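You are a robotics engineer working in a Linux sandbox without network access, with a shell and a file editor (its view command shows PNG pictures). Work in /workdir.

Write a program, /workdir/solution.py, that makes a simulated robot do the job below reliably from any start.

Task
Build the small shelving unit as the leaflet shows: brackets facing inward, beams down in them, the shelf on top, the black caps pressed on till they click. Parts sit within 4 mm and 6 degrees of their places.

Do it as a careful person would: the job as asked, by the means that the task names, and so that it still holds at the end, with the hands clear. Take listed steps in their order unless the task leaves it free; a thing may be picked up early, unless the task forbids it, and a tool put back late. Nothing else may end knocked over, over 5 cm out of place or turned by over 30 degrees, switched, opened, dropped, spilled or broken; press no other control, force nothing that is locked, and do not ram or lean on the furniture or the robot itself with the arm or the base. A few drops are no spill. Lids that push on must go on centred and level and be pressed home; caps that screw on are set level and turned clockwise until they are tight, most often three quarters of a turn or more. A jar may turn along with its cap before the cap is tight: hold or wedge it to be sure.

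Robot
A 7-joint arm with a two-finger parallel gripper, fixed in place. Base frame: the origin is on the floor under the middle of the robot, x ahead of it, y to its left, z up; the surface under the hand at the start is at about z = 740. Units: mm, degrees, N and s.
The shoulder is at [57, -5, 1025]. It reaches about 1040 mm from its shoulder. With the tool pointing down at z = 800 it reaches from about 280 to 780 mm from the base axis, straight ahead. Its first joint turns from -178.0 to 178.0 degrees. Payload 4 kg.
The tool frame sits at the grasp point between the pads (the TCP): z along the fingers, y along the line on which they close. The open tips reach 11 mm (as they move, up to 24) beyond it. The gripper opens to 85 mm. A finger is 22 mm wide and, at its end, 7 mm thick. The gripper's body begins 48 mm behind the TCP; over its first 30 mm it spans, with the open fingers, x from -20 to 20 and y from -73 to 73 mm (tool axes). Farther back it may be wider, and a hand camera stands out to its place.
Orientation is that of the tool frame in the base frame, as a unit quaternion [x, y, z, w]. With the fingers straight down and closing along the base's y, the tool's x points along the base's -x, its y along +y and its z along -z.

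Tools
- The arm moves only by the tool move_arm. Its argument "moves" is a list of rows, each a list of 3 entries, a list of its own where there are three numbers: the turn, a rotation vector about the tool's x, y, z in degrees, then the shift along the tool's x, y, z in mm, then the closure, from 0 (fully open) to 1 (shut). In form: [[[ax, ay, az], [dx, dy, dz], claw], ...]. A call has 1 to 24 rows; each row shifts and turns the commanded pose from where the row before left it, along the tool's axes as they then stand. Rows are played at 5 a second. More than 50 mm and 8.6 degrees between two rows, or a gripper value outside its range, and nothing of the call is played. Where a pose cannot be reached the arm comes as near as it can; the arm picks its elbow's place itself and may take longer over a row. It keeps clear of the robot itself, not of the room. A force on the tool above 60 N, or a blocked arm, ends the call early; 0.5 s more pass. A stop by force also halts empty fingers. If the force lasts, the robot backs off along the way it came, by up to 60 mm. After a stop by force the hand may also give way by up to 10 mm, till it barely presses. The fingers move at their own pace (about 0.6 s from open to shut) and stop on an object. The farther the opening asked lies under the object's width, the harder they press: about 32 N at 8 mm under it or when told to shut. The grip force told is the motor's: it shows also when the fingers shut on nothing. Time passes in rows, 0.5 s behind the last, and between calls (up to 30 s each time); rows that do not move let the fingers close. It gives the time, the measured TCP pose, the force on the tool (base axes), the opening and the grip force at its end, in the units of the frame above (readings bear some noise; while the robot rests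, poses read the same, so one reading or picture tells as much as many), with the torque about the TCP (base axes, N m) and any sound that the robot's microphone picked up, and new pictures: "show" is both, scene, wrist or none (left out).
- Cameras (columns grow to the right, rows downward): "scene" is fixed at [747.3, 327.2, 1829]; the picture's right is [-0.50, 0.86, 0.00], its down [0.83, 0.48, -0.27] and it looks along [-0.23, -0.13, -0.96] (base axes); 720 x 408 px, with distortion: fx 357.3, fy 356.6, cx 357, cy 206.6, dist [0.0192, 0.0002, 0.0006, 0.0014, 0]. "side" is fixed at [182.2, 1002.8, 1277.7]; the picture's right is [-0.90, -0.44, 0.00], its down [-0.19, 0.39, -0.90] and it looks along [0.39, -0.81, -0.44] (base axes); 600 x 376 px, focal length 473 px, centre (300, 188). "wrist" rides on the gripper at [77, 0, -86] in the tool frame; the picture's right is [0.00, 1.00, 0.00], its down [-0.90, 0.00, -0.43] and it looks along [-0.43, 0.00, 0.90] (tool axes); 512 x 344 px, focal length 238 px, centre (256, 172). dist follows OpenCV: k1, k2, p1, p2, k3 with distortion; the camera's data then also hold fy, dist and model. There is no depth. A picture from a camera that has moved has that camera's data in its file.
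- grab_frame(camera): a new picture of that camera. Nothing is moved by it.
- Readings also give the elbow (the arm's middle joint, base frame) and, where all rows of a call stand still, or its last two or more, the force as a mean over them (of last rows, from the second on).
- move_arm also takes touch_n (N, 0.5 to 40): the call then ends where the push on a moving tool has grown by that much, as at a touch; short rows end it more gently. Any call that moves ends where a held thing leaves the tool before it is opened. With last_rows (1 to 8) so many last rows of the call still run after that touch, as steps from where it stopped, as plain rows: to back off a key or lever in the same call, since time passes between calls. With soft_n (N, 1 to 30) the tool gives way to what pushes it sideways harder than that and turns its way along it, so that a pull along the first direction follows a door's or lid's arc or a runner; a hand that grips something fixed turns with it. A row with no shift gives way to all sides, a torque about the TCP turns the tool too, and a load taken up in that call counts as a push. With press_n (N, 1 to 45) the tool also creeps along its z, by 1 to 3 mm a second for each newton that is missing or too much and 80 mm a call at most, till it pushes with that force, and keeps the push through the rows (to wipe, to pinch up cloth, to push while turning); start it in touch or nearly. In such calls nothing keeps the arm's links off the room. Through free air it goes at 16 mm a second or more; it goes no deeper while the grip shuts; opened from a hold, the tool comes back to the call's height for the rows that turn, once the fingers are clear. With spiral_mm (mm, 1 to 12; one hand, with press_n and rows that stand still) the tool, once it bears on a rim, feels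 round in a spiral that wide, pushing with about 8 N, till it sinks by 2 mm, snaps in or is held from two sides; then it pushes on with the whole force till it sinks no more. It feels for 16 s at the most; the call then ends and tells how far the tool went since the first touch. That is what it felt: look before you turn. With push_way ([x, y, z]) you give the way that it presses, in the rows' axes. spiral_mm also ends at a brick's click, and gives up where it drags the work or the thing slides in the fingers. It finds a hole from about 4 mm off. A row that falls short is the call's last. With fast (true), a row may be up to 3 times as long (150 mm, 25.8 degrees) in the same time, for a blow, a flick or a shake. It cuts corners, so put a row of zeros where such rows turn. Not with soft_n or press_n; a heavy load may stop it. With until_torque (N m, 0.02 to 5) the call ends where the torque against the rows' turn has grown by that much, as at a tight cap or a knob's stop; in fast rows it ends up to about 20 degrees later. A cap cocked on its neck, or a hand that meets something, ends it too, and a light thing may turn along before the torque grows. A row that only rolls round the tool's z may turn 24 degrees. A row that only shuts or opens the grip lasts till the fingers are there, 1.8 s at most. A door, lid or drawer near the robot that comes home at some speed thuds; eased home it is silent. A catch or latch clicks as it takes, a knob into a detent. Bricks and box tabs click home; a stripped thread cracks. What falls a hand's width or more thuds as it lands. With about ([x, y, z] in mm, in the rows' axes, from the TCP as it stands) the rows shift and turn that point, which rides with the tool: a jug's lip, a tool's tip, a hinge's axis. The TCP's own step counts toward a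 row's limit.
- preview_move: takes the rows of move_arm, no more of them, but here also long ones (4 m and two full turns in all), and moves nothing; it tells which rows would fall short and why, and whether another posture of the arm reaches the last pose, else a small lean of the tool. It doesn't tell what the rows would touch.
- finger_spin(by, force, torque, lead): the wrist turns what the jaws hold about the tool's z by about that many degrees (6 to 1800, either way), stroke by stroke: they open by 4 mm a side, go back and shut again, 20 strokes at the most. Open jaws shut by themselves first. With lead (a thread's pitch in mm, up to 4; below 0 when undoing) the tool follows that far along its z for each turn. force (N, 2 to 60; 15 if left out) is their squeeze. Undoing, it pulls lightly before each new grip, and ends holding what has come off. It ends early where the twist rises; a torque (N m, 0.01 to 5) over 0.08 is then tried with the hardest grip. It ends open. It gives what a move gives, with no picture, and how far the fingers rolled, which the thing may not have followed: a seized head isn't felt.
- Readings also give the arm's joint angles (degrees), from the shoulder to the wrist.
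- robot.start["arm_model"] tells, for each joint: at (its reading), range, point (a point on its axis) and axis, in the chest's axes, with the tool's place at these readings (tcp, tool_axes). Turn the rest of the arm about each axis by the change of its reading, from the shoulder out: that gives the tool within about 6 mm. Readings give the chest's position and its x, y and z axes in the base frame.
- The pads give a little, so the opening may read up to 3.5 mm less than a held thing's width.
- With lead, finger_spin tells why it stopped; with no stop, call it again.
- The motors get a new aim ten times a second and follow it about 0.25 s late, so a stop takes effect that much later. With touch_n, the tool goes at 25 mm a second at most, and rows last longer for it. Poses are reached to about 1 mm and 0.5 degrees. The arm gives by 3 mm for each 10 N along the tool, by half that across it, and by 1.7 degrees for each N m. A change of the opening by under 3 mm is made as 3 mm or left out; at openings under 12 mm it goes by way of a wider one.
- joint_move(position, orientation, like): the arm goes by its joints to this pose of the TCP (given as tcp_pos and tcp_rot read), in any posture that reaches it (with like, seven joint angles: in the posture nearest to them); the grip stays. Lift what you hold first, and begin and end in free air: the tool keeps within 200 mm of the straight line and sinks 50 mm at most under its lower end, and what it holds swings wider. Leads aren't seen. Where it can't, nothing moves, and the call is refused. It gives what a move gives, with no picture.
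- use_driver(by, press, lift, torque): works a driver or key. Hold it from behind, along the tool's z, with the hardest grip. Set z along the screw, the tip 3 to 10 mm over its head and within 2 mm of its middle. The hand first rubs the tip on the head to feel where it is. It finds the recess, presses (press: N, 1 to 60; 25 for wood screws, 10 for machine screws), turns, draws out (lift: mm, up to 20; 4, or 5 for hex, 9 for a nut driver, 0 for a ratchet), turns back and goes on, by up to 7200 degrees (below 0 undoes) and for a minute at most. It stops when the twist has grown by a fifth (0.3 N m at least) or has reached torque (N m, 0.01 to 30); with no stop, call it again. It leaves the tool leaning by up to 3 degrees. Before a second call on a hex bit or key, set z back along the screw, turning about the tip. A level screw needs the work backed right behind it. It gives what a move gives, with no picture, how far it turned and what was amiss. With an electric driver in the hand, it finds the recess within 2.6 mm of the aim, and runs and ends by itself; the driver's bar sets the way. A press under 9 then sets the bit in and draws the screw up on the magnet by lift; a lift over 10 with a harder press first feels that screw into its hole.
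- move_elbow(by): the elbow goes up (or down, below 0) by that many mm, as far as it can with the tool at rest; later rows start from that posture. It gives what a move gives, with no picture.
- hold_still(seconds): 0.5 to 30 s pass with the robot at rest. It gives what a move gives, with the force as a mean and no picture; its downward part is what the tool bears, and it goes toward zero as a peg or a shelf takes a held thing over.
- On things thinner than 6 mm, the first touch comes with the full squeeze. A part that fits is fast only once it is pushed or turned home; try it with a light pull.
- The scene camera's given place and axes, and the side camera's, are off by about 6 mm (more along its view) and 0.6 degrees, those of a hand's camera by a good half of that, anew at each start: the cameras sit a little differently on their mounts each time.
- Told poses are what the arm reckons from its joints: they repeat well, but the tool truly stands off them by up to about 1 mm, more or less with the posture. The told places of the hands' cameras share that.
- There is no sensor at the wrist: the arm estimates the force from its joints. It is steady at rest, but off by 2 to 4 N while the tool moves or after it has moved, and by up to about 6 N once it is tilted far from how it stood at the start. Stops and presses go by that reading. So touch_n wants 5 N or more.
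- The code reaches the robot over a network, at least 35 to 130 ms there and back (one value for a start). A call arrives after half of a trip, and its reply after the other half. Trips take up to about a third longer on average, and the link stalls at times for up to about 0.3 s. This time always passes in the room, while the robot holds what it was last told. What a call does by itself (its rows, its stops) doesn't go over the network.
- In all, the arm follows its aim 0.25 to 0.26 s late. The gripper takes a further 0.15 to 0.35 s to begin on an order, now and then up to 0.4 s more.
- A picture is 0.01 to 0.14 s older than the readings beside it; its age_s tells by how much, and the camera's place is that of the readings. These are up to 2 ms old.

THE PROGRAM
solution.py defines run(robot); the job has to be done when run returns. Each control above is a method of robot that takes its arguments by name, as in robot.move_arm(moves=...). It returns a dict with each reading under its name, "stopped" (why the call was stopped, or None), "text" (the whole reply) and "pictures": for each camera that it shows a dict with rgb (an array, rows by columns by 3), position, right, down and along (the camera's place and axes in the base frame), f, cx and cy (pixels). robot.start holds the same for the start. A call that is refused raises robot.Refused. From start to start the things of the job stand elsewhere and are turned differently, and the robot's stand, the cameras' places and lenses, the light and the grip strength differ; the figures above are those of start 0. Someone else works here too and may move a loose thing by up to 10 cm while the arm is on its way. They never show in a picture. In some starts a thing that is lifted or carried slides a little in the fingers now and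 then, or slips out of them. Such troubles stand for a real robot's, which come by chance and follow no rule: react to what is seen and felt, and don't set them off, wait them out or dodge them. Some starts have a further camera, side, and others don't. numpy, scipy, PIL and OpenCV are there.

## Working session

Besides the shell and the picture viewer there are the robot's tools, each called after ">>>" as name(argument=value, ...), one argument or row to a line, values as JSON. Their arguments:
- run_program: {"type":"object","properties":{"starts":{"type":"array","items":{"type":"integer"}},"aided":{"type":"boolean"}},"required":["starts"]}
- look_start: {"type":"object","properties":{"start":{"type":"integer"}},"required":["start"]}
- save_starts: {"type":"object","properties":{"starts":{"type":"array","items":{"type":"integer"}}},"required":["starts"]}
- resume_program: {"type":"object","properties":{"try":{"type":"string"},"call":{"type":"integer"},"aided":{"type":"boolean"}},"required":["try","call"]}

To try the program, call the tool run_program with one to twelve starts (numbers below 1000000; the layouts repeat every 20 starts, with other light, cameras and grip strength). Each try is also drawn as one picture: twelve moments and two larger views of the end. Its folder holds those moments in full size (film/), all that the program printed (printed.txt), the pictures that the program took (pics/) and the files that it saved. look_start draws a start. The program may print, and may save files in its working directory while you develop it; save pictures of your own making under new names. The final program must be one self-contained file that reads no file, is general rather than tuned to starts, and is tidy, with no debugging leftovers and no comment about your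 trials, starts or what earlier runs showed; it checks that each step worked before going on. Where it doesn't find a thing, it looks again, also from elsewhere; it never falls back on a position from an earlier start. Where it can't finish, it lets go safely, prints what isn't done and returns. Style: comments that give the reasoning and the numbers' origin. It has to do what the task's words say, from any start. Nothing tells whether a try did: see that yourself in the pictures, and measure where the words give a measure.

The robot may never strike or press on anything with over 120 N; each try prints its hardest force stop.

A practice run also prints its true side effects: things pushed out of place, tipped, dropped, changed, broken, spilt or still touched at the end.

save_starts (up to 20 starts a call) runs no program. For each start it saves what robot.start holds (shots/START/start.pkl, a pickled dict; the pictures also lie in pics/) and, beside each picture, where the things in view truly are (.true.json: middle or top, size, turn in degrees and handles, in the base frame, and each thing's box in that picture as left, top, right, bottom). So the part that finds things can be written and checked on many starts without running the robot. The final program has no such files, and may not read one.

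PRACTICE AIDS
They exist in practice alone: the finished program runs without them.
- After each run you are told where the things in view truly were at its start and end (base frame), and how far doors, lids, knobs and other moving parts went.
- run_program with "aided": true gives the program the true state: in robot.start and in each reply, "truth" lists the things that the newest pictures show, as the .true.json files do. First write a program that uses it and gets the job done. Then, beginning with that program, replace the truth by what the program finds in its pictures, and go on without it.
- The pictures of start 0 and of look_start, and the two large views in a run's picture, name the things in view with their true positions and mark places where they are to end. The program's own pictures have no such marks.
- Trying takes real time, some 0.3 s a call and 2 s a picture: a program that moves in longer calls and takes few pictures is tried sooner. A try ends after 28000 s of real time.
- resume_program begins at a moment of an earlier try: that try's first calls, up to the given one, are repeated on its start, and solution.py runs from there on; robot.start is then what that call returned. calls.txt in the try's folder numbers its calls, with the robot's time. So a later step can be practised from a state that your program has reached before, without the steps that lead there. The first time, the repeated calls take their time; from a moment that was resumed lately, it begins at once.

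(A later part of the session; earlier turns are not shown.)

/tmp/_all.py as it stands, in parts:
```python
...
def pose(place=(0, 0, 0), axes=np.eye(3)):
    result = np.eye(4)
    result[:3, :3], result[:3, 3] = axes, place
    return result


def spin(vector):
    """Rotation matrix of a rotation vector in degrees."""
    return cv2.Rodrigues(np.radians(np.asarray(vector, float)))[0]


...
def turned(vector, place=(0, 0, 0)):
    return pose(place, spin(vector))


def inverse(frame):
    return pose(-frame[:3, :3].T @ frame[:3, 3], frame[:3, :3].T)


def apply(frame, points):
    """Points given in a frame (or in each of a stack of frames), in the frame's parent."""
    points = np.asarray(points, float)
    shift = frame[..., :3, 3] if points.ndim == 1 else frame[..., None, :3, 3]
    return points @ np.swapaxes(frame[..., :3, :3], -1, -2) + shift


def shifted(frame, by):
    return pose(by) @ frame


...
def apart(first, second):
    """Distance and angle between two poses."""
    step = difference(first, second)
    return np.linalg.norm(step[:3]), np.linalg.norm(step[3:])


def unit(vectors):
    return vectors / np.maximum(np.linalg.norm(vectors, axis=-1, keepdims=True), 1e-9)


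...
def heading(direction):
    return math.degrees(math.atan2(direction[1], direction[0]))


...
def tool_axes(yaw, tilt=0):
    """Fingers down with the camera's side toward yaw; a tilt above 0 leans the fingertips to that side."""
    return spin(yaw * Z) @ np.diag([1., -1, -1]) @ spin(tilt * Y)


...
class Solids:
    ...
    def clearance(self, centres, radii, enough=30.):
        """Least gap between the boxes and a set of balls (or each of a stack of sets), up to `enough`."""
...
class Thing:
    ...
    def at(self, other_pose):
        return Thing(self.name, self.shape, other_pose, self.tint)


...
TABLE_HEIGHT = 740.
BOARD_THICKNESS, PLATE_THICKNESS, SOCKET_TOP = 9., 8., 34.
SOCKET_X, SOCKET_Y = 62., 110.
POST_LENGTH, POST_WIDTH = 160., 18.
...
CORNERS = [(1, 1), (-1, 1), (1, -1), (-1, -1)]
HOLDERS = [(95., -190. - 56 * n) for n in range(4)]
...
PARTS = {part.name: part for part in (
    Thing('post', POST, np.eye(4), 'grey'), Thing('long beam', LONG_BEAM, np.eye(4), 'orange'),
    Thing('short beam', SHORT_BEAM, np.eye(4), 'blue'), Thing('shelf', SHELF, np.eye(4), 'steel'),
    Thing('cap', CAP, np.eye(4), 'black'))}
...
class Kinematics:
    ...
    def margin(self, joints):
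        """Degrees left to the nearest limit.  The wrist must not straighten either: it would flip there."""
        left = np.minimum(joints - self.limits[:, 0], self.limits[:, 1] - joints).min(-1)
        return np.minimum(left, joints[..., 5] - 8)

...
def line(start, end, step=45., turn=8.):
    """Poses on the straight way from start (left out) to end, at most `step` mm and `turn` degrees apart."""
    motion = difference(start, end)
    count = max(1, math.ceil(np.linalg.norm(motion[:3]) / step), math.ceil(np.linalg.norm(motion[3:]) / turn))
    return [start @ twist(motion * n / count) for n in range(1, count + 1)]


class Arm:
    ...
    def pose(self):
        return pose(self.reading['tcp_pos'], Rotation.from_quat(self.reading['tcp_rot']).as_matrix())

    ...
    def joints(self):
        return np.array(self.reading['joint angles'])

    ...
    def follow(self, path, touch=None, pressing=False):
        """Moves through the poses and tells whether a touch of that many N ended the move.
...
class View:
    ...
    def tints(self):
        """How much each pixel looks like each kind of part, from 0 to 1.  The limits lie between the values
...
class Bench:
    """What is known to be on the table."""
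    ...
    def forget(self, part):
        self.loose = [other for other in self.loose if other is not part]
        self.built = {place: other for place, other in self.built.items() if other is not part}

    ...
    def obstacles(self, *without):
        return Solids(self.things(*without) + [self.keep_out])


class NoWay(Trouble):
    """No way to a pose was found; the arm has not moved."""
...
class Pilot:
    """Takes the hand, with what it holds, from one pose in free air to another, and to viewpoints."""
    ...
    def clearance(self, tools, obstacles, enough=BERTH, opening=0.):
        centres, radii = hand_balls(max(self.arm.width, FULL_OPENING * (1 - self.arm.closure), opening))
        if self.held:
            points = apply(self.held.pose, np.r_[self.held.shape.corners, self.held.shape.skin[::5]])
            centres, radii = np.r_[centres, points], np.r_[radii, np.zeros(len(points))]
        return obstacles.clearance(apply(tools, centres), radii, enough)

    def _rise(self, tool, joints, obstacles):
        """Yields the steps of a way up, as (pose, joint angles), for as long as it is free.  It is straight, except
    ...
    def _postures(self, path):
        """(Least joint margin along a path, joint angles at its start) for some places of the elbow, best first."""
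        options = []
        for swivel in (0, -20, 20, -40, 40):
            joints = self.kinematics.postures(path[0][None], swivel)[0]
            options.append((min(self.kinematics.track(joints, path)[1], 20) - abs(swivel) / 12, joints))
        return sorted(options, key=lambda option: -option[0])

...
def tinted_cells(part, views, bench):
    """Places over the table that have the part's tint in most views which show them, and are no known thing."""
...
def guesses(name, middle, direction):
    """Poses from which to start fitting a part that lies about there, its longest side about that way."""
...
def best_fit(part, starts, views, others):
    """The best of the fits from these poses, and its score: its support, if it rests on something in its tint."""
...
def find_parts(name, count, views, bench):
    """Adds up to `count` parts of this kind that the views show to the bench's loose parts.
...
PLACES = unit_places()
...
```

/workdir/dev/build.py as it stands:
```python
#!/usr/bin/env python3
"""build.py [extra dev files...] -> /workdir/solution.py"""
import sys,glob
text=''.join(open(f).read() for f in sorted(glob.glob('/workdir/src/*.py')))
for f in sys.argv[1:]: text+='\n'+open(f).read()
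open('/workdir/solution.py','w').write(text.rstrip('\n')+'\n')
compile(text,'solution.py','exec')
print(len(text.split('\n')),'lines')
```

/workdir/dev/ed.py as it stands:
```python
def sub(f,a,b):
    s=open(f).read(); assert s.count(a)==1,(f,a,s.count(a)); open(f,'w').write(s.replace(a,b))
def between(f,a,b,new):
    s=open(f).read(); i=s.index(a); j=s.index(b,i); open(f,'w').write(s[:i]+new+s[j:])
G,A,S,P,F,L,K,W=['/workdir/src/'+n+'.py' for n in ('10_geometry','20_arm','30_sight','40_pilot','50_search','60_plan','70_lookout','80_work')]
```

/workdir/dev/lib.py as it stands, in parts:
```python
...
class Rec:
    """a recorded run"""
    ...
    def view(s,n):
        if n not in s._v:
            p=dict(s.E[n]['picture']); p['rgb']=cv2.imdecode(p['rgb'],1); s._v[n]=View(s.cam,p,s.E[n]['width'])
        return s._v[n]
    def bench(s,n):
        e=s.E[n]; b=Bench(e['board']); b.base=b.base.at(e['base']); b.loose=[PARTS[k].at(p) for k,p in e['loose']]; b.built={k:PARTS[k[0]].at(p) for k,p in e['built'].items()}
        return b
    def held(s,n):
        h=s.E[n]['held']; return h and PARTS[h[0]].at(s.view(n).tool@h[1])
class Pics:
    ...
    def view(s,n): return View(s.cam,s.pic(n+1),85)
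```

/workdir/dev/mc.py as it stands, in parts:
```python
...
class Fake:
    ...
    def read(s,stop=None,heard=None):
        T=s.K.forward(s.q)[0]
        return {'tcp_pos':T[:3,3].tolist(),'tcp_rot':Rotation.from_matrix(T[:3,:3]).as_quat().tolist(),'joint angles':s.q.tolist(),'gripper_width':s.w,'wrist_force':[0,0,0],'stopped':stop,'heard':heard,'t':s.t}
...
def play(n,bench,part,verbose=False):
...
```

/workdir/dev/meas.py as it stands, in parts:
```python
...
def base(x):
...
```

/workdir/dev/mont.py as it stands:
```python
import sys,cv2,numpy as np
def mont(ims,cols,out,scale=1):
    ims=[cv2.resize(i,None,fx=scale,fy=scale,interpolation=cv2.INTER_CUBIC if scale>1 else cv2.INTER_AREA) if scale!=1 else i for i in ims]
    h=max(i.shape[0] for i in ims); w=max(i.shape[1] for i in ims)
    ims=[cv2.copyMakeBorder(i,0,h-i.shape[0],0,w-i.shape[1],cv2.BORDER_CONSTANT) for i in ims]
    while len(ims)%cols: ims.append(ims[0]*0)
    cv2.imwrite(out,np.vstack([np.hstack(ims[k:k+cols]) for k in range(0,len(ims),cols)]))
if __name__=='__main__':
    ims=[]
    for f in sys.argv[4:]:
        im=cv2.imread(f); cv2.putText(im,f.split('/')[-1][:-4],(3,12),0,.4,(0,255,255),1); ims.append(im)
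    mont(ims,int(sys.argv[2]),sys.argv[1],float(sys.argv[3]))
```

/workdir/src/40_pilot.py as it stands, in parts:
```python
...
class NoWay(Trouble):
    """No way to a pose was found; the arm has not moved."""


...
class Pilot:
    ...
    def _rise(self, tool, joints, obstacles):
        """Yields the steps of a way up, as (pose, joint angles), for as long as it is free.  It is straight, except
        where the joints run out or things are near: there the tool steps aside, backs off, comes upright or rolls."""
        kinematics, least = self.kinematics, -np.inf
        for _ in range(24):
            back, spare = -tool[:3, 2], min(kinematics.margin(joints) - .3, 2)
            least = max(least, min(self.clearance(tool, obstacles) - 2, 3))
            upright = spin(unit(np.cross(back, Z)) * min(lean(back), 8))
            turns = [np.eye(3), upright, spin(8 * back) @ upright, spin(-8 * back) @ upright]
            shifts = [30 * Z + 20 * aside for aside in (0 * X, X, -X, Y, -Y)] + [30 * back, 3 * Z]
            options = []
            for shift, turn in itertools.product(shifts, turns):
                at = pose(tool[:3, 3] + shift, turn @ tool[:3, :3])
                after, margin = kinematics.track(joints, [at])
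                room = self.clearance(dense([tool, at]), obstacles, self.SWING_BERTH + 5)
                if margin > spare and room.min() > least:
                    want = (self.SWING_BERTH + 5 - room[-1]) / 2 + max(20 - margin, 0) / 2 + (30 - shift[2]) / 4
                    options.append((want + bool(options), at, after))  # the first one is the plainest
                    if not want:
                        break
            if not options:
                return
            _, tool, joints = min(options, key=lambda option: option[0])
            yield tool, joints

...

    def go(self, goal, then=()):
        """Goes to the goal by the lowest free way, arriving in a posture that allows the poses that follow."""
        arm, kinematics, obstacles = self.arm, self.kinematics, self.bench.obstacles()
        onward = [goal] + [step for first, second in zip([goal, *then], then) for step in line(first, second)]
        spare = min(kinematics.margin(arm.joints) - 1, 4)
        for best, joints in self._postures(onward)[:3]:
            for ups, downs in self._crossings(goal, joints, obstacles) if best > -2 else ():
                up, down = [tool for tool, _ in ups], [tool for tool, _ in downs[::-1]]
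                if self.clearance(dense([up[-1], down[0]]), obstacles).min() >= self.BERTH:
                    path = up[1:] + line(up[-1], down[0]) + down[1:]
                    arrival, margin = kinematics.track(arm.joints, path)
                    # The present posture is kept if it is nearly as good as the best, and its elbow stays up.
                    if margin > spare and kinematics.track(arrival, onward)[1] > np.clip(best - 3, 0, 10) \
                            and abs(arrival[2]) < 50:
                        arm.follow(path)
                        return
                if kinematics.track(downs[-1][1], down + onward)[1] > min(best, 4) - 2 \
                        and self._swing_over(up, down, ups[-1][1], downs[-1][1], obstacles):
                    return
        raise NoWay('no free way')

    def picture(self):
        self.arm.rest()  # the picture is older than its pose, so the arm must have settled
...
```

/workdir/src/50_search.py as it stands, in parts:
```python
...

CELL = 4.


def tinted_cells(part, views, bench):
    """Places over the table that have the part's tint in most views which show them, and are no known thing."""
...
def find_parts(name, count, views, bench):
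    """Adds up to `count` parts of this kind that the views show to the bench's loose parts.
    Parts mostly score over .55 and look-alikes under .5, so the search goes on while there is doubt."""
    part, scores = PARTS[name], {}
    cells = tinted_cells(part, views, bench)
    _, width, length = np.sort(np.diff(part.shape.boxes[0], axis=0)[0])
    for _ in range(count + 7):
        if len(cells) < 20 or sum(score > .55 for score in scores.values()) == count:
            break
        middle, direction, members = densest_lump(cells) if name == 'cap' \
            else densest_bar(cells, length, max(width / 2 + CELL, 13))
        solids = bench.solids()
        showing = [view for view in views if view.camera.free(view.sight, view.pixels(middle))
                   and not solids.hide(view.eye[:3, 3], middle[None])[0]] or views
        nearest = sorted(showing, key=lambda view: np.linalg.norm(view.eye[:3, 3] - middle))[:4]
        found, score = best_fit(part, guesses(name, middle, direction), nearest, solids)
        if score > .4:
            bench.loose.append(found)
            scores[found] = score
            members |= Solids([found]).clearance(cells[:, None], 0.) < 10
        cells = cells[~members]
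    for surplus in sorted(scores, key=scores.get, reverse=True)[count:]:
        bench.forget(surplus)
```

View /workdir/v/a.png

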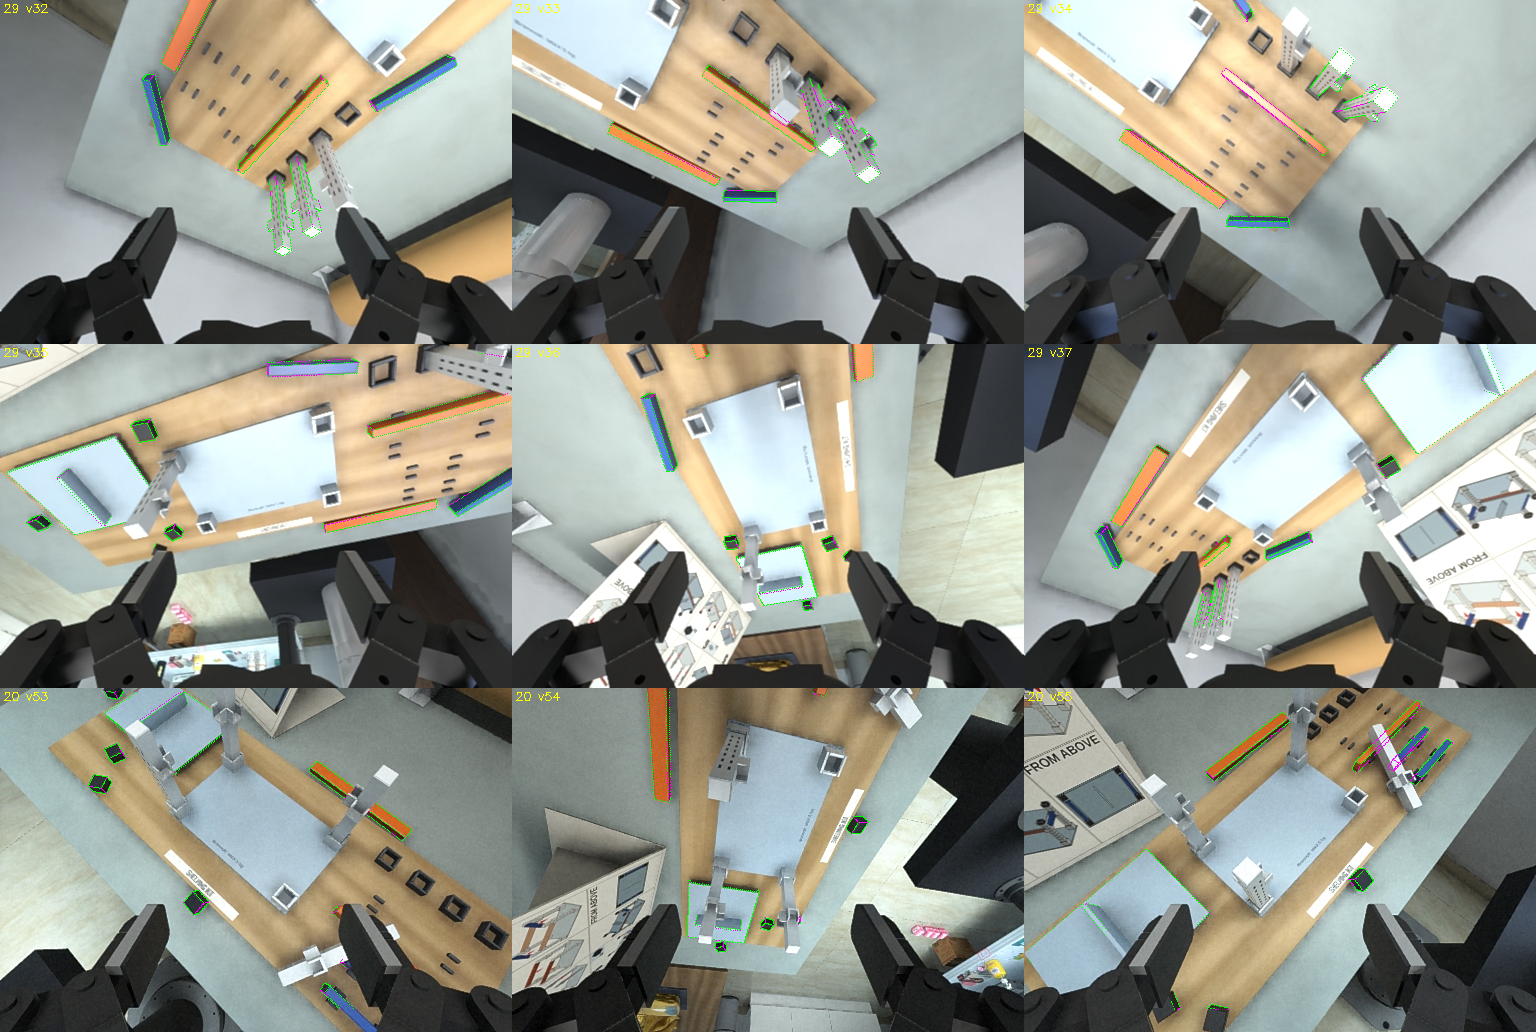

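```bash
cd /workdir/dev; cat > j6.py <<'E'
from lib import *
import lib
R=Rec('020_start29'); B=R.bench(40); V=[R.view(n) for n in range(32,41)]
c=apply(inverse(R.base.pose),tinted_cells(PARTS['post'],V,B)); print(len(c))
m=np.hypot(c[:,0]-95,c[:,1]+246)<25; print(m.sum(),np.histogram(c[m,2],range(0,200,20))[0])
_bf=best_fit
def bf(p,s,v,o):
    r=_bf(p,s,v,o); print('   try',apply(inverse(B.base.pose),s[0][:3,3]).round(),s[0][:3,2],'%.2f'%r[1],apply(inverse(B.base.pose),r[0].pose[:3,3]).round(),r[0].pose[:3,2]); return r
lib.best_fit=bf
find_parts('post',1,V,B)
mont([cv2.cvtColor((v.tints['grey bar']*255).astype('u1'),cv2.COLOR_GRAY2BGR) for v in V[:3]],3,'/workdir/v/a.png')
E
python3 j6.py
```

```text
7963
1347 [ 57 173 179 216 224 231 194  73   0]
   try [-151. -200.   37.] [0.   1.   0.02] 0.25 [-151. -189.   29.] [-0.03  1.   -0.  ]
   try [  89. -252.   84.] [ 0.08  0.06 -1.  ] 0.34 [  90. -253.   94.] [ 0. -0. -1.]
   try [262. -93. 124.] [ 0.76  0.44 -0.48] 0.00 [265. -89. 124.] [ 0.8   0.4  -0.46]
   try [-160. -188.   20.] [ 0.01 -1.   -0.01] 0.27 [-151. -189.   28.] [-0.02  1.    0.  ]
   try [-146. -301.   27.] [-0.16 -0.52 -0.84] 0.00 [-167. -308.   48.] [ 0.    0.04 -1.  ]
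   try [ 43. 278.  24.] [ 1.   -0.05 -0.03] 0.00 [ 43. 277.  36.] [ 0.99 -0.11 -0.01]
   try [ 278. -110.  114.] [ 0.81  0.3  -0.5 ] 0.00 [ 281. -107.  116.] [ 0.82  0.31 -0.48]
   try [-145. -206.   53.] [ 0.01  1.   -0.  ] 0.03 [-143. -206.   29.] [-0.01 -1.   -0.07]
```

```bash
cd /workdir/dev; cat > e14.py <<'E'
from ed import *
sub(F,"""        found, score = best_fit(part, guesses(name, middle, direction), nearest, solids)
""","""        starts = guesses(name, middle, direction)
        if name == 'post':  # it may have slipped into a holder or a socket, where no fit would get from the rim
            starts += [bench.board.pose @ turned(yaw * Z, stand) for stand in POST_STANDS for yaw in range(0, 360, 90)
                       if np.linalg.norm(apply(bench.board.pose, stand) - middle) < 35]
        found, score = best_fit(part, starts, nearest, solids)
""")
sub(F,"CELL = 4.\n","""CELL = 4.
POST_STANDS = [(x, y, POST_LENGTH / 2) for x, y in HOLDERS] \\
    + [(x * SOCKET_X, y * SOCKET_Y, PLATE_THICKNESS + POST_LENGTH / 2) for x, y in CORNERS]
""")
E
python3 e14.py; python3 j6.py; (python3 h1.py 017_start23 021_start38 021_start36 020_start20 > /tmp/h1a 2>&1 & python3 h1.py 020_start17 020_start29 020_start30 020_start45 020_start46 > /tmp/h1b 2>&1; wait); cat /tmp/h1a /tmp/h1b | grep -v "first steady 0.[5-9].* \*" | cut -c1-100
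```

```text
7963
1347 [ 57 173 179 216 224 231 194  73   0]
   try [-151. -200.   37.] [0.   1.   0.02] 0.25 [-151. -189.   29.] [-0.03  1.   -0.  ]
   try [  89. -252.   84.] [ 0.08  0.06 -1.  ] 0.69 [  96. -246.   80.] [0. 0. 1.]
23 60 long beam  steady 0.94 best 0.97  [ 0.4 -2.4 -1.1]
23 61 long beam  steady 0.89 best 0.89  [-0.3 -2.4 -1.4]
23 77 short beam first steady 0.23 best 0.83 * [ 0.5 -0.7  1.1]
23 115 short beam  steady 0.26 best 0.70 * [-0.8 -1.2  0.1]
23 116 short beam  steady 0.35 best 0.84 * [ 4.5 -0.9  1.2]
23 136 cap first steady 0.68 best 0.81  [ 1.1 -3.1 -1.3]
23 137 cap  steady 0.62 best 0.62  [ 0.3 -3.1 -1.8]
23 160 cap first steady 0.77 best 0.81  [ 0.9 -2.8 -1.1]
017_start23 68 [1.3  2.47 4.71]
38 45 post  steady 0.66 best 0.69  [-2.3  0.1  2.4]
38 48 post  steady 0.60 best 0.60  [-2.3  0.2 -2. ]
38 49 post  steady 0.62 best 0.62  [-1.9 -0.  -1.8]
38 50 post  steady 0.59 best 0.59  [-2.6  1.1 -2. ]
38 51 post  steady 0.62 best 0.62  [-1.8  0.4 -1.8]
38 53 post  steady 0.60 best 0.61  [-2.8  0.3 -1.8]
38 54 post  steady 0.61 best 0.61  [-2.   0.5 -2. ]
38 55 post  steady 0.63 best 0.64  [-2.1  0.  -2. ]
38 56 post  steady 0.55 best 0.55  [-2.1  0.2 -1.7]
38 57 post  steady 0.51 best 0.76  [ 1.8  3.3 -1.2]
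38 58 post  steady 0.52 best 0.77  [ 2.3  2.5 -1.8]
38 92 long beam  steady 0.54 best 0.77  [  0.2   0.4 -11. ]
38 93 long beam  steady 0.65 best 0.67  [-0.1  1.2 -8.4]
38 103 long beam  steady 0.77 best 0.82  [ 1.   0.3 -2.7]
38 104 long beam  steady 0.76 best 0.76  [ 1.2  0.2 -3.4]
38 105 long beam  steady 0.67 best 0.84  [ 0.6  0.3 -9. ]
38 106 long beam  steady 0.79 best 0.79  [ 1.6  0.3 -9.2]
38 107 long beam  steady 0.79 best 0.80  [ 1.7  1.  -9.1]
38 184 cap  steady 0.94 best 0.94  [2.3 1.3 0.9]
38 185 cap  steady 0.94 best 0.94  [2.1 1.5 1.2]
38 190 cap first steady 0.60 best 0.73  [ 3.6  1.5 -0.3]
38 191 cap  steady 0.86 best 0.86  [ 3.4  2.1 -0.2]
38 192 cap  steady 0.69 best 0.75  [ 1.8 -0.5 -2.5]
38 193 cap  steady 0.68 best 0.75  [ 1.7 -0.2 -2.6]
021_start38 106 [ 1.57  3.39 11.05]
36 18 post first steady 0.78 best 0.78  [-1.9  1.6  1.2]
36 19 post  steady 0.74 best 0.74  [-1.7  2.1  1.6]
36 21 post  steady 0.80 best 0.80  [-1.4  2.3  1.4]
36 26 post first steady 0.86 best 0.86  [-1.7  1.9  1.1]
36 34 post first steady 0.84 best 0.84  [-1.7  1.4  1.4]
36 43 post first steady 0.82 best 0.83  [-2.   2.   1.2]
36 44 post  steady 0.74 best 0.75  [-1.5  2.7  1.2]
36 61 long beam  steady 0.97 best 0.97  [-0.9  1.9 -1.5]
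36 62 long beam  steady 0.90 best 0.90  [-1.7  2.  -1.2]
36 67 long beam first steady 0.82 best 0.82  [-0.3  2.6  1.3]
36 69 long beam  steady 0.90 best 0.96  [-1.4  1.2 -1.9]
36 70 long beam  steady 0.95 best 0.95  [-1.7  1.1 -1.8]
36 83 short beam  steady 0.82 best 0.83  [-2.5  1.6  0.1]
36 84 short beam  steady 0.86 best 0.86  [-2.1  1.4  0.7]
36 93 short beam  steady 0.78 best 0.78  [-1.7  2.1  0.8]
36 102 shelf first steady 0.84 best 0.84  [-2.3  1.2  0.9]
36 116 cap  steady 0.85 best 0.85  [-2.7 -0.1 -0. ]
36 127 cap first steady 0.48 best 0.56 * [-1.7  2.4  1.6]
36 128 cap  steady 0.68 best 0.68  [-1.7  2.4  1.1]
36 131 cap  steady 0.84 best 0.85  [-2.3  1.4  0.9]
36 136 cap  steady 0.81 best 0.81  [-2.9  1.   0.3]
36 137 cap  steady 0.71 best 0.72  [-2.   1.8  0.9]
36 139 cap  steady 0.80 best 0.80  [-2.   1.9  0.3]
36 149 cap first steady 0.84 best 0.86  [-2.1  0.8  1.6]
021_start36 66 [2.38 2.99 3.38]
20 59 long beam  steady 0.59 best 0.89  [-2.   0.6  1.8]
20 60 long beam  steady 0.75 best 0.75  [-0.3  1.5  2.3]
20 62 long beam  steady 0.52 best 0.69  [-0.2  2.   6.7]
20 116 cap  steady 0.67 best 0.69  [-1.5 -2.  -1.2]
20 306 post  steady 0.20 best 0.48 * [10.4 -2.2 23.3]
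20 307 post  steady 0.43 best 0.53 * [10.2 23.1  1.4]
20 308 post  steady 0.37 best 0.50 * [10.  22.7 -1.9]
20 309 post  steady 0.42 best 0.81 * [10.4 -0.4 -0.4]
020_start20 92 [ 1.36  2.52 26.21]
17 80 post  steady 0.34 best 0.72  [-0.2 -0.9 -2.8]
17 81 post  steady 0.76 best 0.76  [ 1.2  0.9 -2.3]
17 82 post  steady 0.78 best 0.78  [ 1.1  0.4 -2.6]
020_start17 66 [0.86 1.9  2.94]
29 98 long beam first steady 0.92 best 0.94  [ 3.4 -0.3  0.1]
29 99 long beam  steady 0.75 best 0.93  [ 3.5 -1.  -0.1]
29 100 long beam  steady 0.60 best 0.64  [ 0.2 -0.8 -3.1]
29 101 long beam  steady 0.64 best 0.65  [ 0.7 -0.9 -3.3]
29 102 long beam  steady 0.66 best 0.66  [ 0.1 -0.2 -2.7]
29 159 cap  steady 0.14 best 0.95 * [0.7 1.3 2.4]
020_start29 66 [1.21 2.17 3.69]
30 68 long beam  steady 0.75 best 0.75  [ 0.3 -0.4  2.8]
30 69 long beam  steady 0.75 best 0.76  [ 1.  -0.7  2.8]
30 106 cap first steady 0.85 best 0.93  [ 4.1 -0.4  0.8]
30 107 cap  steady 0.78 best 0.78  [ 3.1 -0.2  1.1]
30 108 cap  steady 0.75 best 0.75  [ 0.4 -0.  -3. ]
30 109 cap  steady 0.69 best 0.71  [ 0.1 -0.9 -3.5]
30 147 cap  steady 0.80 best 0.81  [-2.2 -1.1  1.1]
30 148 cap  steady 0.80 best 0.80  [-2.7 -1.2  0.7]
020_start30 75 [1.26 2.65 4.17]
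45 77 long beam  steady 0.79 best 0.85  [ 0.5 -2.5  0.8]
45 79 long beam  steady 0.88 best 0.88  [-0.2 -2.5  0.9]
45 80 long beam  steady 0.86 best 0.86  [-0.1 -2.9  1. ]
45 88 long beam  steady 0.91 best 0.91  [ 0.6 -2.6 -0.9]
45 89 long beam  steady 0.92 best 0.92  [-0.4 -2.4 -1.3]
45 120 cap first steady 0.47 best 0.78  [ 0.6 -2.4 -0.9]
45 121 cap  steady 0.57 best 0.58  [ 0.7 -2.7 -0.7]
45 161 cap  steady 0.78 best 0.78  [-1.1 -2.7  0.3]
45 162 cap  steady 0.78 best 0.78  [-0.2 -2.9  0.9]
45 163 cap  steady 0.78 best 0.78  [-0.4 -2.5  0.8]
45 164 cap  steady 0.76 best 0.76  [ 0.  -2.6  1. ]
020_start45 69 [1.58 2.68 3.07]
46 85 long beam  steady 0.81 best 0.86  [-0.8 -0.3 -2.9]
46 86 long beam  steady 0.71 best 0.73  [-1.  -0.7 -2.4]
46 87 long beam  steady 0.83 best 0.83  [-1.2  0.1 -2.7]
46 136 cap  steady 0.76 best 0.79  [ 0.5 -0.4 -2.9]
46 137 cap  steady 0.93 best 0.93  [-1.  -0.7 -2.6]
020_start46 66 [1.02 2.1  3.01]
```

```bash
cd /workdir/dev; cat mc.py; head -1 ../runs/021_start34/log.txt
```

```text
# planning-level Monte Carlo: fake robot, perfect sight
from lib import *
import lib, types, traceback
class Refused(Exception): pass
class Fake:
    Refused=Refused
    def __init__(s,start):
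        s.start=dict(start); s.K=Kinematics(start); s.lim=np.array(start['arm_model']['range'],float)
        s.q=np.array(start['joint angles'],float); s.aim=s.K.forward(s.q)[0]; s.w=85.; s.b=None; s.t=0; s.log=[]; s.grip=0; s.worst=99
        s.start.update(s.read())
    def read(s,stop=None,heard=None):
        T=s.K.forward(s.q)[0]
        return {'tcp_pos':T[:3,3].tolist(),'tcp_rot':Rotation.from_matrix(T[:3,:3]).as_quat().tolist(),'joint angles':s.q.tolist(),'gripper_width':s.w,'wrist_force':[0,0,0],'stopped':stop,'heard':heard,'t':s.t}
    def watch(s,T):
        if s.b:
            c,r=hand_balls(s.w); g=s.b.bench.obstacles(s.b.part).clearance(apply(T,c),r,5.)
            who=[f.name for f in traceback.extract_stack()]
            if g<-1.5 and not {'fit_in','_lower','push','_let_go'}&set(who[-7:]): s.log.append('HIT %.0f %s'%(g,who[-7:-2]))
    def move_arm(s,moves,touch_n=None):
        for turn,shift,cl in moves:
            s.aim=s.aim@twist(np.r_[shift,turn]); s.t+=.2
            s.w=max(85*(1-cl),s.grip if cl==1 else 0)
            q=s.K.track(s.q,[s.aim,s.aim])[0]; s.q=np.clip(q,s.lim[:,0]+2.5,s.lim[:,1]-2.5)
            T=s.K.forward(s.q)[0]; s.watch(T)
            if apart(T,s.aim)[0]>6 or apart(T,s.aim)[1]>3: s.aim=T; s.log.append('short %s'%s.q.round()); break
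        return s.read(heard='snap' if any(f.name=='_press_home' for f in traceback.extract_stack()) else None)
    def joint_move(s,position,like,orientation):
        s.aim=pose(position,Rotation.from_quat(orientation).as_matrix()); s.q=s.K.track(like,[s.aim]*2)[0]; s.t+=3
        return s.read()
def settle(part,T,S):
    """crude frictionless drop"""
    T=shifted(T,-(S.travel(apply(T,part.shape.skin),-Z)-.01)*Z); sk=part.shape.skin
    from scipy.optimize import linprog
    for it in range(60):
        pts=apply(T,sk); n,w,d=S.contacts(pts,4.)
        if not len(n): T=shifted(T,-2*Z); continue
        A=np.c_[w,np.radians(np.cross(pts[n]-T[:3,3],w))]
        m=1.5 if it<45 else .4; rot=m*57/np.linalg.norm(sk,axis=1).max()
        r=linprog(np.r_[[.25,.25,1,.02,.02,.1],[.25,.25,-1,.02,.02,.1]]*np.r_[[1,1,1,.2,.2,.2]*2],A_ub=np.c_[-A,A],b_ub=-d,bounds=[(0,m),(0,m),(0,m),(0,rot*2),(0,rot),(0,rot)]*2)
        if not r.success: return None
        x=r.x[:6]-r.x[6:]
        if abs(x).max()<1e-3: break
        T=pose(T[:3,3]+x[:3],spin(x[3:])@T[:3,:3])
    return T
STARTS=[pickle.load(open(f'/workdir/shots/{n}/start.pkl','rb')) for n in range(20)]
def centre(n):
    tr=json.load(open(f'/workdir/shots/{n}/pics/000_scene.true.json'))['things']
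    c=[x for x in tr if x['name']=='shelving post'][0]['centre']
    return np.array([413+50*round((c[0]-101-413)/50),10+50*round((c[1]+195-10)/50),749.])
HOME={'long beam':[(25,-275),(-21.6,-275)],'short beam':[(-68,-275),(-114.4,-275)]}
def case(seed):
    rng=np.random.default_rng(seed); n=seed%20; B=pose(centre(n)); bench=Bench(B); posts=bench.loose; bench.loose=[]
    places=list(PLACES); k=rng.integers(len(places)); name=places[k][0]
    for pl in places[:k]: bench.built[pl]=PARTS[pl[0]].at(B@PLACES[pl])
    for pl in places[k:]:
        if pl[0]=='post': t=posts[pl[1]]
        elif pl[0] in HOME: t=PARTS[pl[0]].at(B@turned(90*Z,(*HOME[pl[0]][pl[1]],11)))
        elif pl[0]=='shelf': t=PARTS['shelf'].at(B@turned(0*Z,(50,270,14)))
        else: t=PARTS['cap'].at(B@pose(([-60,-110,-70,-115][pl[1]],[190,250,310,370][pl[1]],8)))
        if pl==places[k]: home=t.pose[:3,3]
        else: bench.loose.append(t)
    goal=(B@PLACES[places[k]])[:3,3]
    for _ in range(30):
        c=home+(goal-home)*rng.random()+rng.normal(size=3)*{'post':60,'cap':70}.get(name,30); c[2]=1000
        up=Z if name=='shelf' else [X,-X,Y,-Y,Z,-Z][rng.integers(4) if name=='post' else rng.integers(6) if name=='cap' else 2+rng.integers(4)]
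        yaw=rng.random()*360 if name in('post','cap') else heading((B@PLACES[places[k]])[:3,0])+rng.normal()*35
        T=pose(c,spin(yaw*Z)@frame_along(up)[:,[1,2,0]].T); 
        if 'beam' in name and abs(T[2,0])<.1: T=pose(c,spin((yaw-heading(T[:3,0]))*Z)@T[:3,:3])
        S=bench.solids()
        if not np.isfinite(S.travel(apply(T,PARTS[name].shape.skin),-Z)): continue
        T=settle(PARTS[name],T,S)
        if T is not None and T[2,3]>740 and (T[2,3]<800 or levelled(T)[1]<1 ): break
    part=PARTS[name].at(T); bench.loose.append(part)
    return n,bench,part
def play(n,bench,part,verbose=False):
    r=Fake(STARTS[n]); b=Builder.__new__(Builder); b.bench=bench; b.pilot=Pilot(r,bench); b.arm=b.pilot.arm; b.lookout=lk=Lookout(r,b.pilot)
    b.planner=Planner(bench,b.pilot.kinematics); b.origin=None; b.setbacks=collections.Counter(); r.b=b; b.part=part
    b.pilot.picture=lambda: types.SimpleNamespace(tool=b.arm.pose,eye=b.arm.pose@b.pilot.camera.mount)
    def inspect(p):
        v=[]
        for _ in range(2): v.append(b.pilot.look(outline(p),{'cap':150,'short beam':170}.get(p.name,200),v,[p],LOW))
        T=settle(p,shifted(p.pose,6*Z),bench.solids(p)) if r.log else p.pose
        if T is not None: p.pose=T
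        return v
    lk.inspect=inspect; lk.confirm=lk.check=lambda *a:True; lk.see_held=lambda *a,**k:None; lk.seat=lambda pl,v: bench.base.pose@PLACES[pl]
    pl=b.planner.plan
    def plan(p,*a):
        m=pl(p,*a); r.grip=m.width; r.log.append(('push%d'%apart(p.pose,m.target)[0] if not m.release else 'in' if m.place else 'move')+'/%d>%d'%(lean(-(p.pose@m.grip)[:3,2]),lean(-(m.target@m.grip)[:3,2])))
        if verbose: print(r.log[-1],'c%.1f'%m.cost,m.grip[:3,3],apply(inverse(bench.base.pose),p.pose[:3,3]),'>',apply(inverse(bench.base.pose),m.target[:3,3]),m.target[2,:3])
        return m
    b.planner.plan=plan
    for k in range(4):
        try:
            if k: b.free_hand()
            b.handle(part); b.free_hand(); return True,r.log,b
        except Trouble as e:
            r.log.append('!'+str(e)[:22])
            if verbose: print(e,[f.name+':%d'%f.lineno for f in traceback.extract_tb(e.__traceback__)][1:],r.q.round(),b.arm.pose[:3,3])
            if 'no grip' in str(e): break
    return False,r.log,b
def desc(bench,part):
    T=inverse(bench.base.pose)@part.pose; ax=2 if part.name=='post' else 0
    return '%s built%d x%d %s yaw%d up%s'%(part.name,len(bench.built),bench.base.pose[0,3],T[:3,3].round().astype(int),heading(T[:3,ax]),T[2,:3].round(1))
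if __name__=='__main__':
    seeds=eval(sys.argv[1]); bad=0
    for seed in seeds:
        n,bench,part=case(seed); d=desc(bench,part); t=time.time(); ok,log,b=play(n,bench,part,len(seeds)==1); bad+=not ok
        print('ok ' if ok else 'BAD',seed,d,'|',' '.join(dict.fromkeys(log)),'%.0fs'%(time.time()-t),flush=True)
    print('bad',bad,'of',len(seeds))
  50.2 #29 v9 base [612.5 160.  749.7] 0.12 cam [ 3.56  4.36 -6.82  0.   -0.18  0.  ]
```

```bash
cd /workdir/dev; cat > m1.py <<'E'
from mc import *
B=pose([612.5,160,749.7]); bench=Bench(B); bench.loose=[]
bench.built={k:PARTS[k[0]].at(B@T) for k,T in PLACES.items() if k[0]!='cap'}
for c in ((-148,204,5),(47,435,-1),(-63,334,8)): bench.loose.append(PARTS['cap'].at(B@pose(c)))
x=np.array([-.94,-.34,0]); x=unit(x); part=PARTS['cap'].at(B@pose((-85.7,188.1,8),np.c_[x,np.cross(-Z,x),-Z])); bench.loose.append(part)
go=Pilot.go
def g(s,goal,then=()):
    try: return go(s,goal,then)
    except NoWay:
        if s.held and not hasattr(s,'dbg'):
            s.dbg=1; obs=s.bench.obstacles(); print('NOWAY from',s.arm.joints.round(),s.arm.aim[:3,3],s.arm.aim[:3,2],'to',goal[:3,3],goal[:3,2])
            print('up',[(t[:3,3].round().tolist(),round(float(s.clearance(t,obs,40))),round(float(s.kinematics.margin(q)))) for t,q in s._rise(s.arm.aim,s.arm.joints,obs)])
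            onward=[goal]+[st for a,b in zip([goal,*then],then) for st in line(a,b)]
            for best,q in s._postures(onward)[:3]:
                print(best,q.round(),'down',[(t[:3,3].round().tolist(),round(float(s.clearance(t,obs,40))),round(float(s.kinematics.margin(q)))) for t,q in s._rise(goal,q,obs)][-3:])
        raise
Pilot.go=g
print(play(14,bench,part,True)[:2])
E
python3 m1.py
```

```text
move/45>44 c7.0 [ 16.64   0.   -16.64] [-85.7 188.1   8. ] > [-115.  -450.     3.5] [1. 0. 0.]
move/30>59 c7.0 [15.29  0.   14.6 ] [-115.  -450.     3.5] > [ -46. -450.   -1.] [0. 0. 1.]
in/0>0 c1.7 [ 0.    0.   18.04] [ -46. -450.   -1.] > [-62. 110. 168.] [0. 0. 1.]
(True, ['move/45>44', 'move/30>59', 'in/0>0'])
```

```bash
cd /workdir/dev; sed -i '$d' m1.py; cat >> m1.py <<'E'
r=Fake(STARTS[14]); r.q=np.array([46.8,42,-.4,123.2,143.3,32.4,12.9]); r.w=24.8; r.start.update(r.read()); p=Pilot(r,bench); bench.forget(part)
print(p.arm.pose.round(2))
p.held=part.at(inverse(p.arm.pose)@shifted(part.pose,40*Z)); print(p.held.pose.round(2))
z=unit(np.array([-.87,-.5,0])); T=B@pose((-115,-450,3.5),np.c_[Z,np.cross(z,Z),z]); tool=T@inverse(p.held.pose)
try: p.go(shifted(tool,20*Z),[tool,tool@pose(-55*Z)]); print('ok')
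except NoWay: pass
E
python3 m1.py
```

```text
[[ -0.66  -0.35   0.66 510.98]
 [ -0.25   0.94   0.25 341.34]
 [ -0.71  -0.    -0.71 814.37]
 [  0.     0.     0.     1.  ]]
[[ 0.71 -0.01  0.71 -0.4 ]
 [ 0.01  1.    0.    0.82]
 [-0.71  0.01  0.71 23.94]
 [ 0.    0.    0.    1.  ]]
NOWAY from [ 47.  42.  -0. 123. 143.  32.  13.] [510.98 341.34 814.37] [ 0.66  0.25 -0.71] to [ 512.44 -282.54  790.38] [-0.62 -0.35 -0.71]
up [([491.0, 341.0, 844.0], 40, 20), ([491.0, 341.0, 874.0], 40, 16), ([491.0, 341.0, 904.0], 40, 10), ([491.0, 341.0, 934.0], 40, 4), ([491.0, 341.0, 937.0], 40, 3), ([491.0, 341.0, 940.0], 40, 2)]
15.020003366753334 [  -8.   71.   21.   50.   13.   91. -133.] down [([452.0, -283.0, 1213.0], 40, 4), ([452.0, -283.0, 1216.0], 40, 4), ([452.0, -283.0, 1219.0], 40, 3)]
14.008103265851219 [ -15.   70.    0.   50.   30.   95. -142.] down [([452.0, -283.0, 1210.0], 40, 4), ([452.0, -283.0, 1213.0], 40, 3), ([452.0, -283.0, 1216.0], 40, 3)]
13.815789960588882 [  -1.   75.   42.   50.   -5.   90. -123.] down [([472.0, -283.0, 1180.0], 40, 8), ([452.0, -283.0, 1210.0], 40, 3), ([452.0, -283.0, 1213.0], 40, 3)]
```

```bash
cd /workdir/dev; cat > e15.py <<'E'
from ed import *
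sub(P,'''    """No way to a pose was found; the arm has not moved."""''','''    """No way to a pose was found; the hand is still in free air."""''')
sub(P,'''    def go(self, goal, then=()):
        """Goes to the goal by the lowest free way, arriving in a posture that allows the poses that follow."""
''','''    def _cross(self, goal, then=()):
        """Goes to the goal by the lowest free way, arriving in a posture that allows the poses that follow.
        Tells whether there was such a way."""
''')
sub(P,'''                        arm.follow(path)
                        return
''','''                        arm.follow(path)
                        return True
''')
sub(P,'''                    return
        raise NoWay('no free way')
''','''                    return True
        return False

    def go(self, goal, then=()):
        """Crosses to the goal; out of a tight spot, by way of an easy pose high over the table."""
        if self._cross(goal, then):
            return
        outward = heading(self.arm.aim[:3, 3])
        aloft = spin(outward * Z) @ [520, 0, TABLE_HEIGHT + 400]
        stops = sorted((pose(aloft, tool_axes(outward + yaw)) for yaw in (0, 90, -90)),
                       key=lambda stop: apart(self.arm.aim, stop)[1])
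        if not (any(self._cross(stop) for stop in stops) and self._cross(goal, then)):
            raise NoWay('no free way')
''')
E
python3 e15.py; python3 m1.py | tail -1; (timeout 550 python3 mc.py 'range(500,530)' > /tmp/mca 2>&1 & timeout 550 python3 mc.py 'range(530,560)' > /tmp/mcb 2>&1; wait); grep -h "BAD\|bad\|!\|HIT\|short \[" /tmp/mca /tmp/mcb | cut -c1-220; cat /tmp/mca /tmp/mcb | wc -l
```

```text
 [ 0.    0.    0.    1.  ]]
BAD 527 cap built11 x563 [151  15   8] yaw35 up[-0.3  0.9 -0.2] | !no grip on the cap can 8s
bad 1 of 30
BAD 531 short beam built6 x613 [-9 49 19] yaw35 up[0. 0. 1.] | push20/59>59 push20/72>72 !no free way short [  35.   50.  -23.  142.  130.   80. -134.] !the arm fell short 58s
BAD 534 cap built9 x613 [213 184   4] yaw-128 up[0. 1. 0.] | !no grip on the cap can 8s
bad 2 of 30
62Traceback (most recent call last):
  File "/workdir/dev/m1.py", line 22, in <module>
    try: p.go(shifted(tool,20*Z),[tool,tool@pose(-55*Z)]); print('ok')
         ~~~~^^^^^^^^^^^^^^^^^^^^^^^^^^^^^^^^^^^^^^^^^^^^
  File "/workdir/dev/m1.py", line 8, in g
    try: return go(s,goal,then)
                ~~^^^^^^^^^^^^^
  File "/tmp/_all.py", line 943, in go
    if not (any(self._cross(stop) for stop in stops) and self._cross(goal, then)):
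            ~~~^^^^^^^^^^^^^^^^^^^^^^^^^^^^^^^^^^^^^
  File "/tmp/_all.py", line 943, in <genexpr>
    if not (any(self._cross(stop) for stop in stops) and self._cross(goal, then)):
                ~~~~~~~~~~~^^^^^^
  File "/tmp/_all.py", line 931, in _cross
    and self._swing_over(up, down, ups[-1][1], downs[-1][1], obstacles):
        ~~~~~~~~~~~~~~~~^^^^^^^^^^^^^^^^^^^^^^^^^^^^^^^^^^^^^^^^^^^^^^^
  File "/tmp/_all.py", line 904, in _swing_over
    self.arm.follow(up[1:])
    ~~~~~~~~~~~~~~~^^^^^^^^
  File "/tmp/_all.py", line 458, in follow
    raise Trouble('the arm fell short')
lib.Trouble: the arm fell short
```

```bash
cd /workdir/dev; cat >> m1.py <<'E'
except Trouble: print(r.log,r.lim.tolist())
E
python3 m1.py | tail -1; python3 mc.py '[531]'
```

```text
['short [ 59. -15. -36. 142. 143. -30. -40.]'] [[-175.0, 175.0], [-126.0, 126.0], [-175.0, 175.0], [2.0, 145.0], [-175.0, 175.0], [-117.0, 117.0], [-175.0, 175.0]]
push20/59>59 c3.6 [-73.44  15.68  12.96] [-8.75 49.04 19.  ] > [ 7.55 60.62 19.  ] [0. 0. 1.]
push20/72>72 c8.1 [-46.72  25.74  11.12] [ 7.55 60.62 19.  ] > [19.14 44.32 19.  ] [0. 0. 1.]
no free way ['handle:1928', 'push:1779', '_approach:1767', 'go:944'] [31. 21. 14. 63. -5. 96. 92.] [ 488.4   178.52 1140.  ]
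push20/72>72 c8.7 [-46.72  25.74  17.62] [ 7.55 60.62 19.  ] > [19.14 44.32 19.  ] [0. 0. 1.]
the arm fell short ['handle:1928', 'push:1779', '_approach:1767', 'go:937', '_cross:931', '_swing_over:910', 'follow:458'] [  35.   50.  -23.  142.  130.   80. -134.] [486.08 220.02 849.63]
push20/72>72 c10.7 [-46.72  25.74  17.62] [ 7.55 60.62 19.  ] > [19.14 44.32 19.  ] [0. 0. 1.]
the arm fell short ['handle:1928', 'push:1779', '_approach:1767', 'go:937', '_cross:931', '_swing_over:910', 'follow:458'] [  35.   50.  -23.  142.  130.   80. -134.] [486.08 220.02 849.63]
push20/72>72 c12.1 [-46.72  25.74  11.12] [ 7.55 60.62 19.  ] > [19.14 44.32 19.  ] [0. 0. 1.]
no free way ['handle:1928', 'push:1779', '_approach:1767', 'go:944'] [ 45.  26.  50.  63. -20.  99. -76.] [ 500.93  139.52 1140.  ]
BAD 531 short beam built6 x613 [-9 49 19] yaw35 up[0. 0. 1.] | push20/59>59 push20/72>72 !no free way short [  35.   50.  -23.  142.  130.   80. -134.] !the arm fell short 59s
bad 1 of 1
```

```bash
cd /workdir/dev; sed -i 's/min(kinematics.margin(joints) - .3, 2)/min(kinematics.margin(joints) - .3, 4)/' ../src/40_pilot.py; sed -i 's/r.w=24.8; /r.w=24.8; r.aim=r.K.forward(r.q)[0]; /' m1.py; python3 m1.py | tail -1; python3 mc.py '[531]' | tail -5; cd ..; python3 dev/build.py dev/rec.py
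```

```text
ok
no viewpoint ['handle:1920', 'inspect:81', 'look:982'] [ 77.  61.  46. 141. 164.  54. 172.] [526.68 201.27 853.39]
no viewpoint ['handle:1920', 'inspect:81', 'look:982'] [ 77.  61.  46. 141. 164.  54. 172.] [526.68 201.27 853.39]
no viewpoint ['handle:1920', 'inspect:81', 'look:982'] [ 77.  61.  46. 141. 164.  54. 172.] [526.68 201.27 853.39]
BAD 531 short beam built6 x613 [-9 49 19] yaw35 up[0. 0. 1.] | push20/59>59 push20/72>72 !no viewpoint 110s
bad 1 of 1
2105 lines
```

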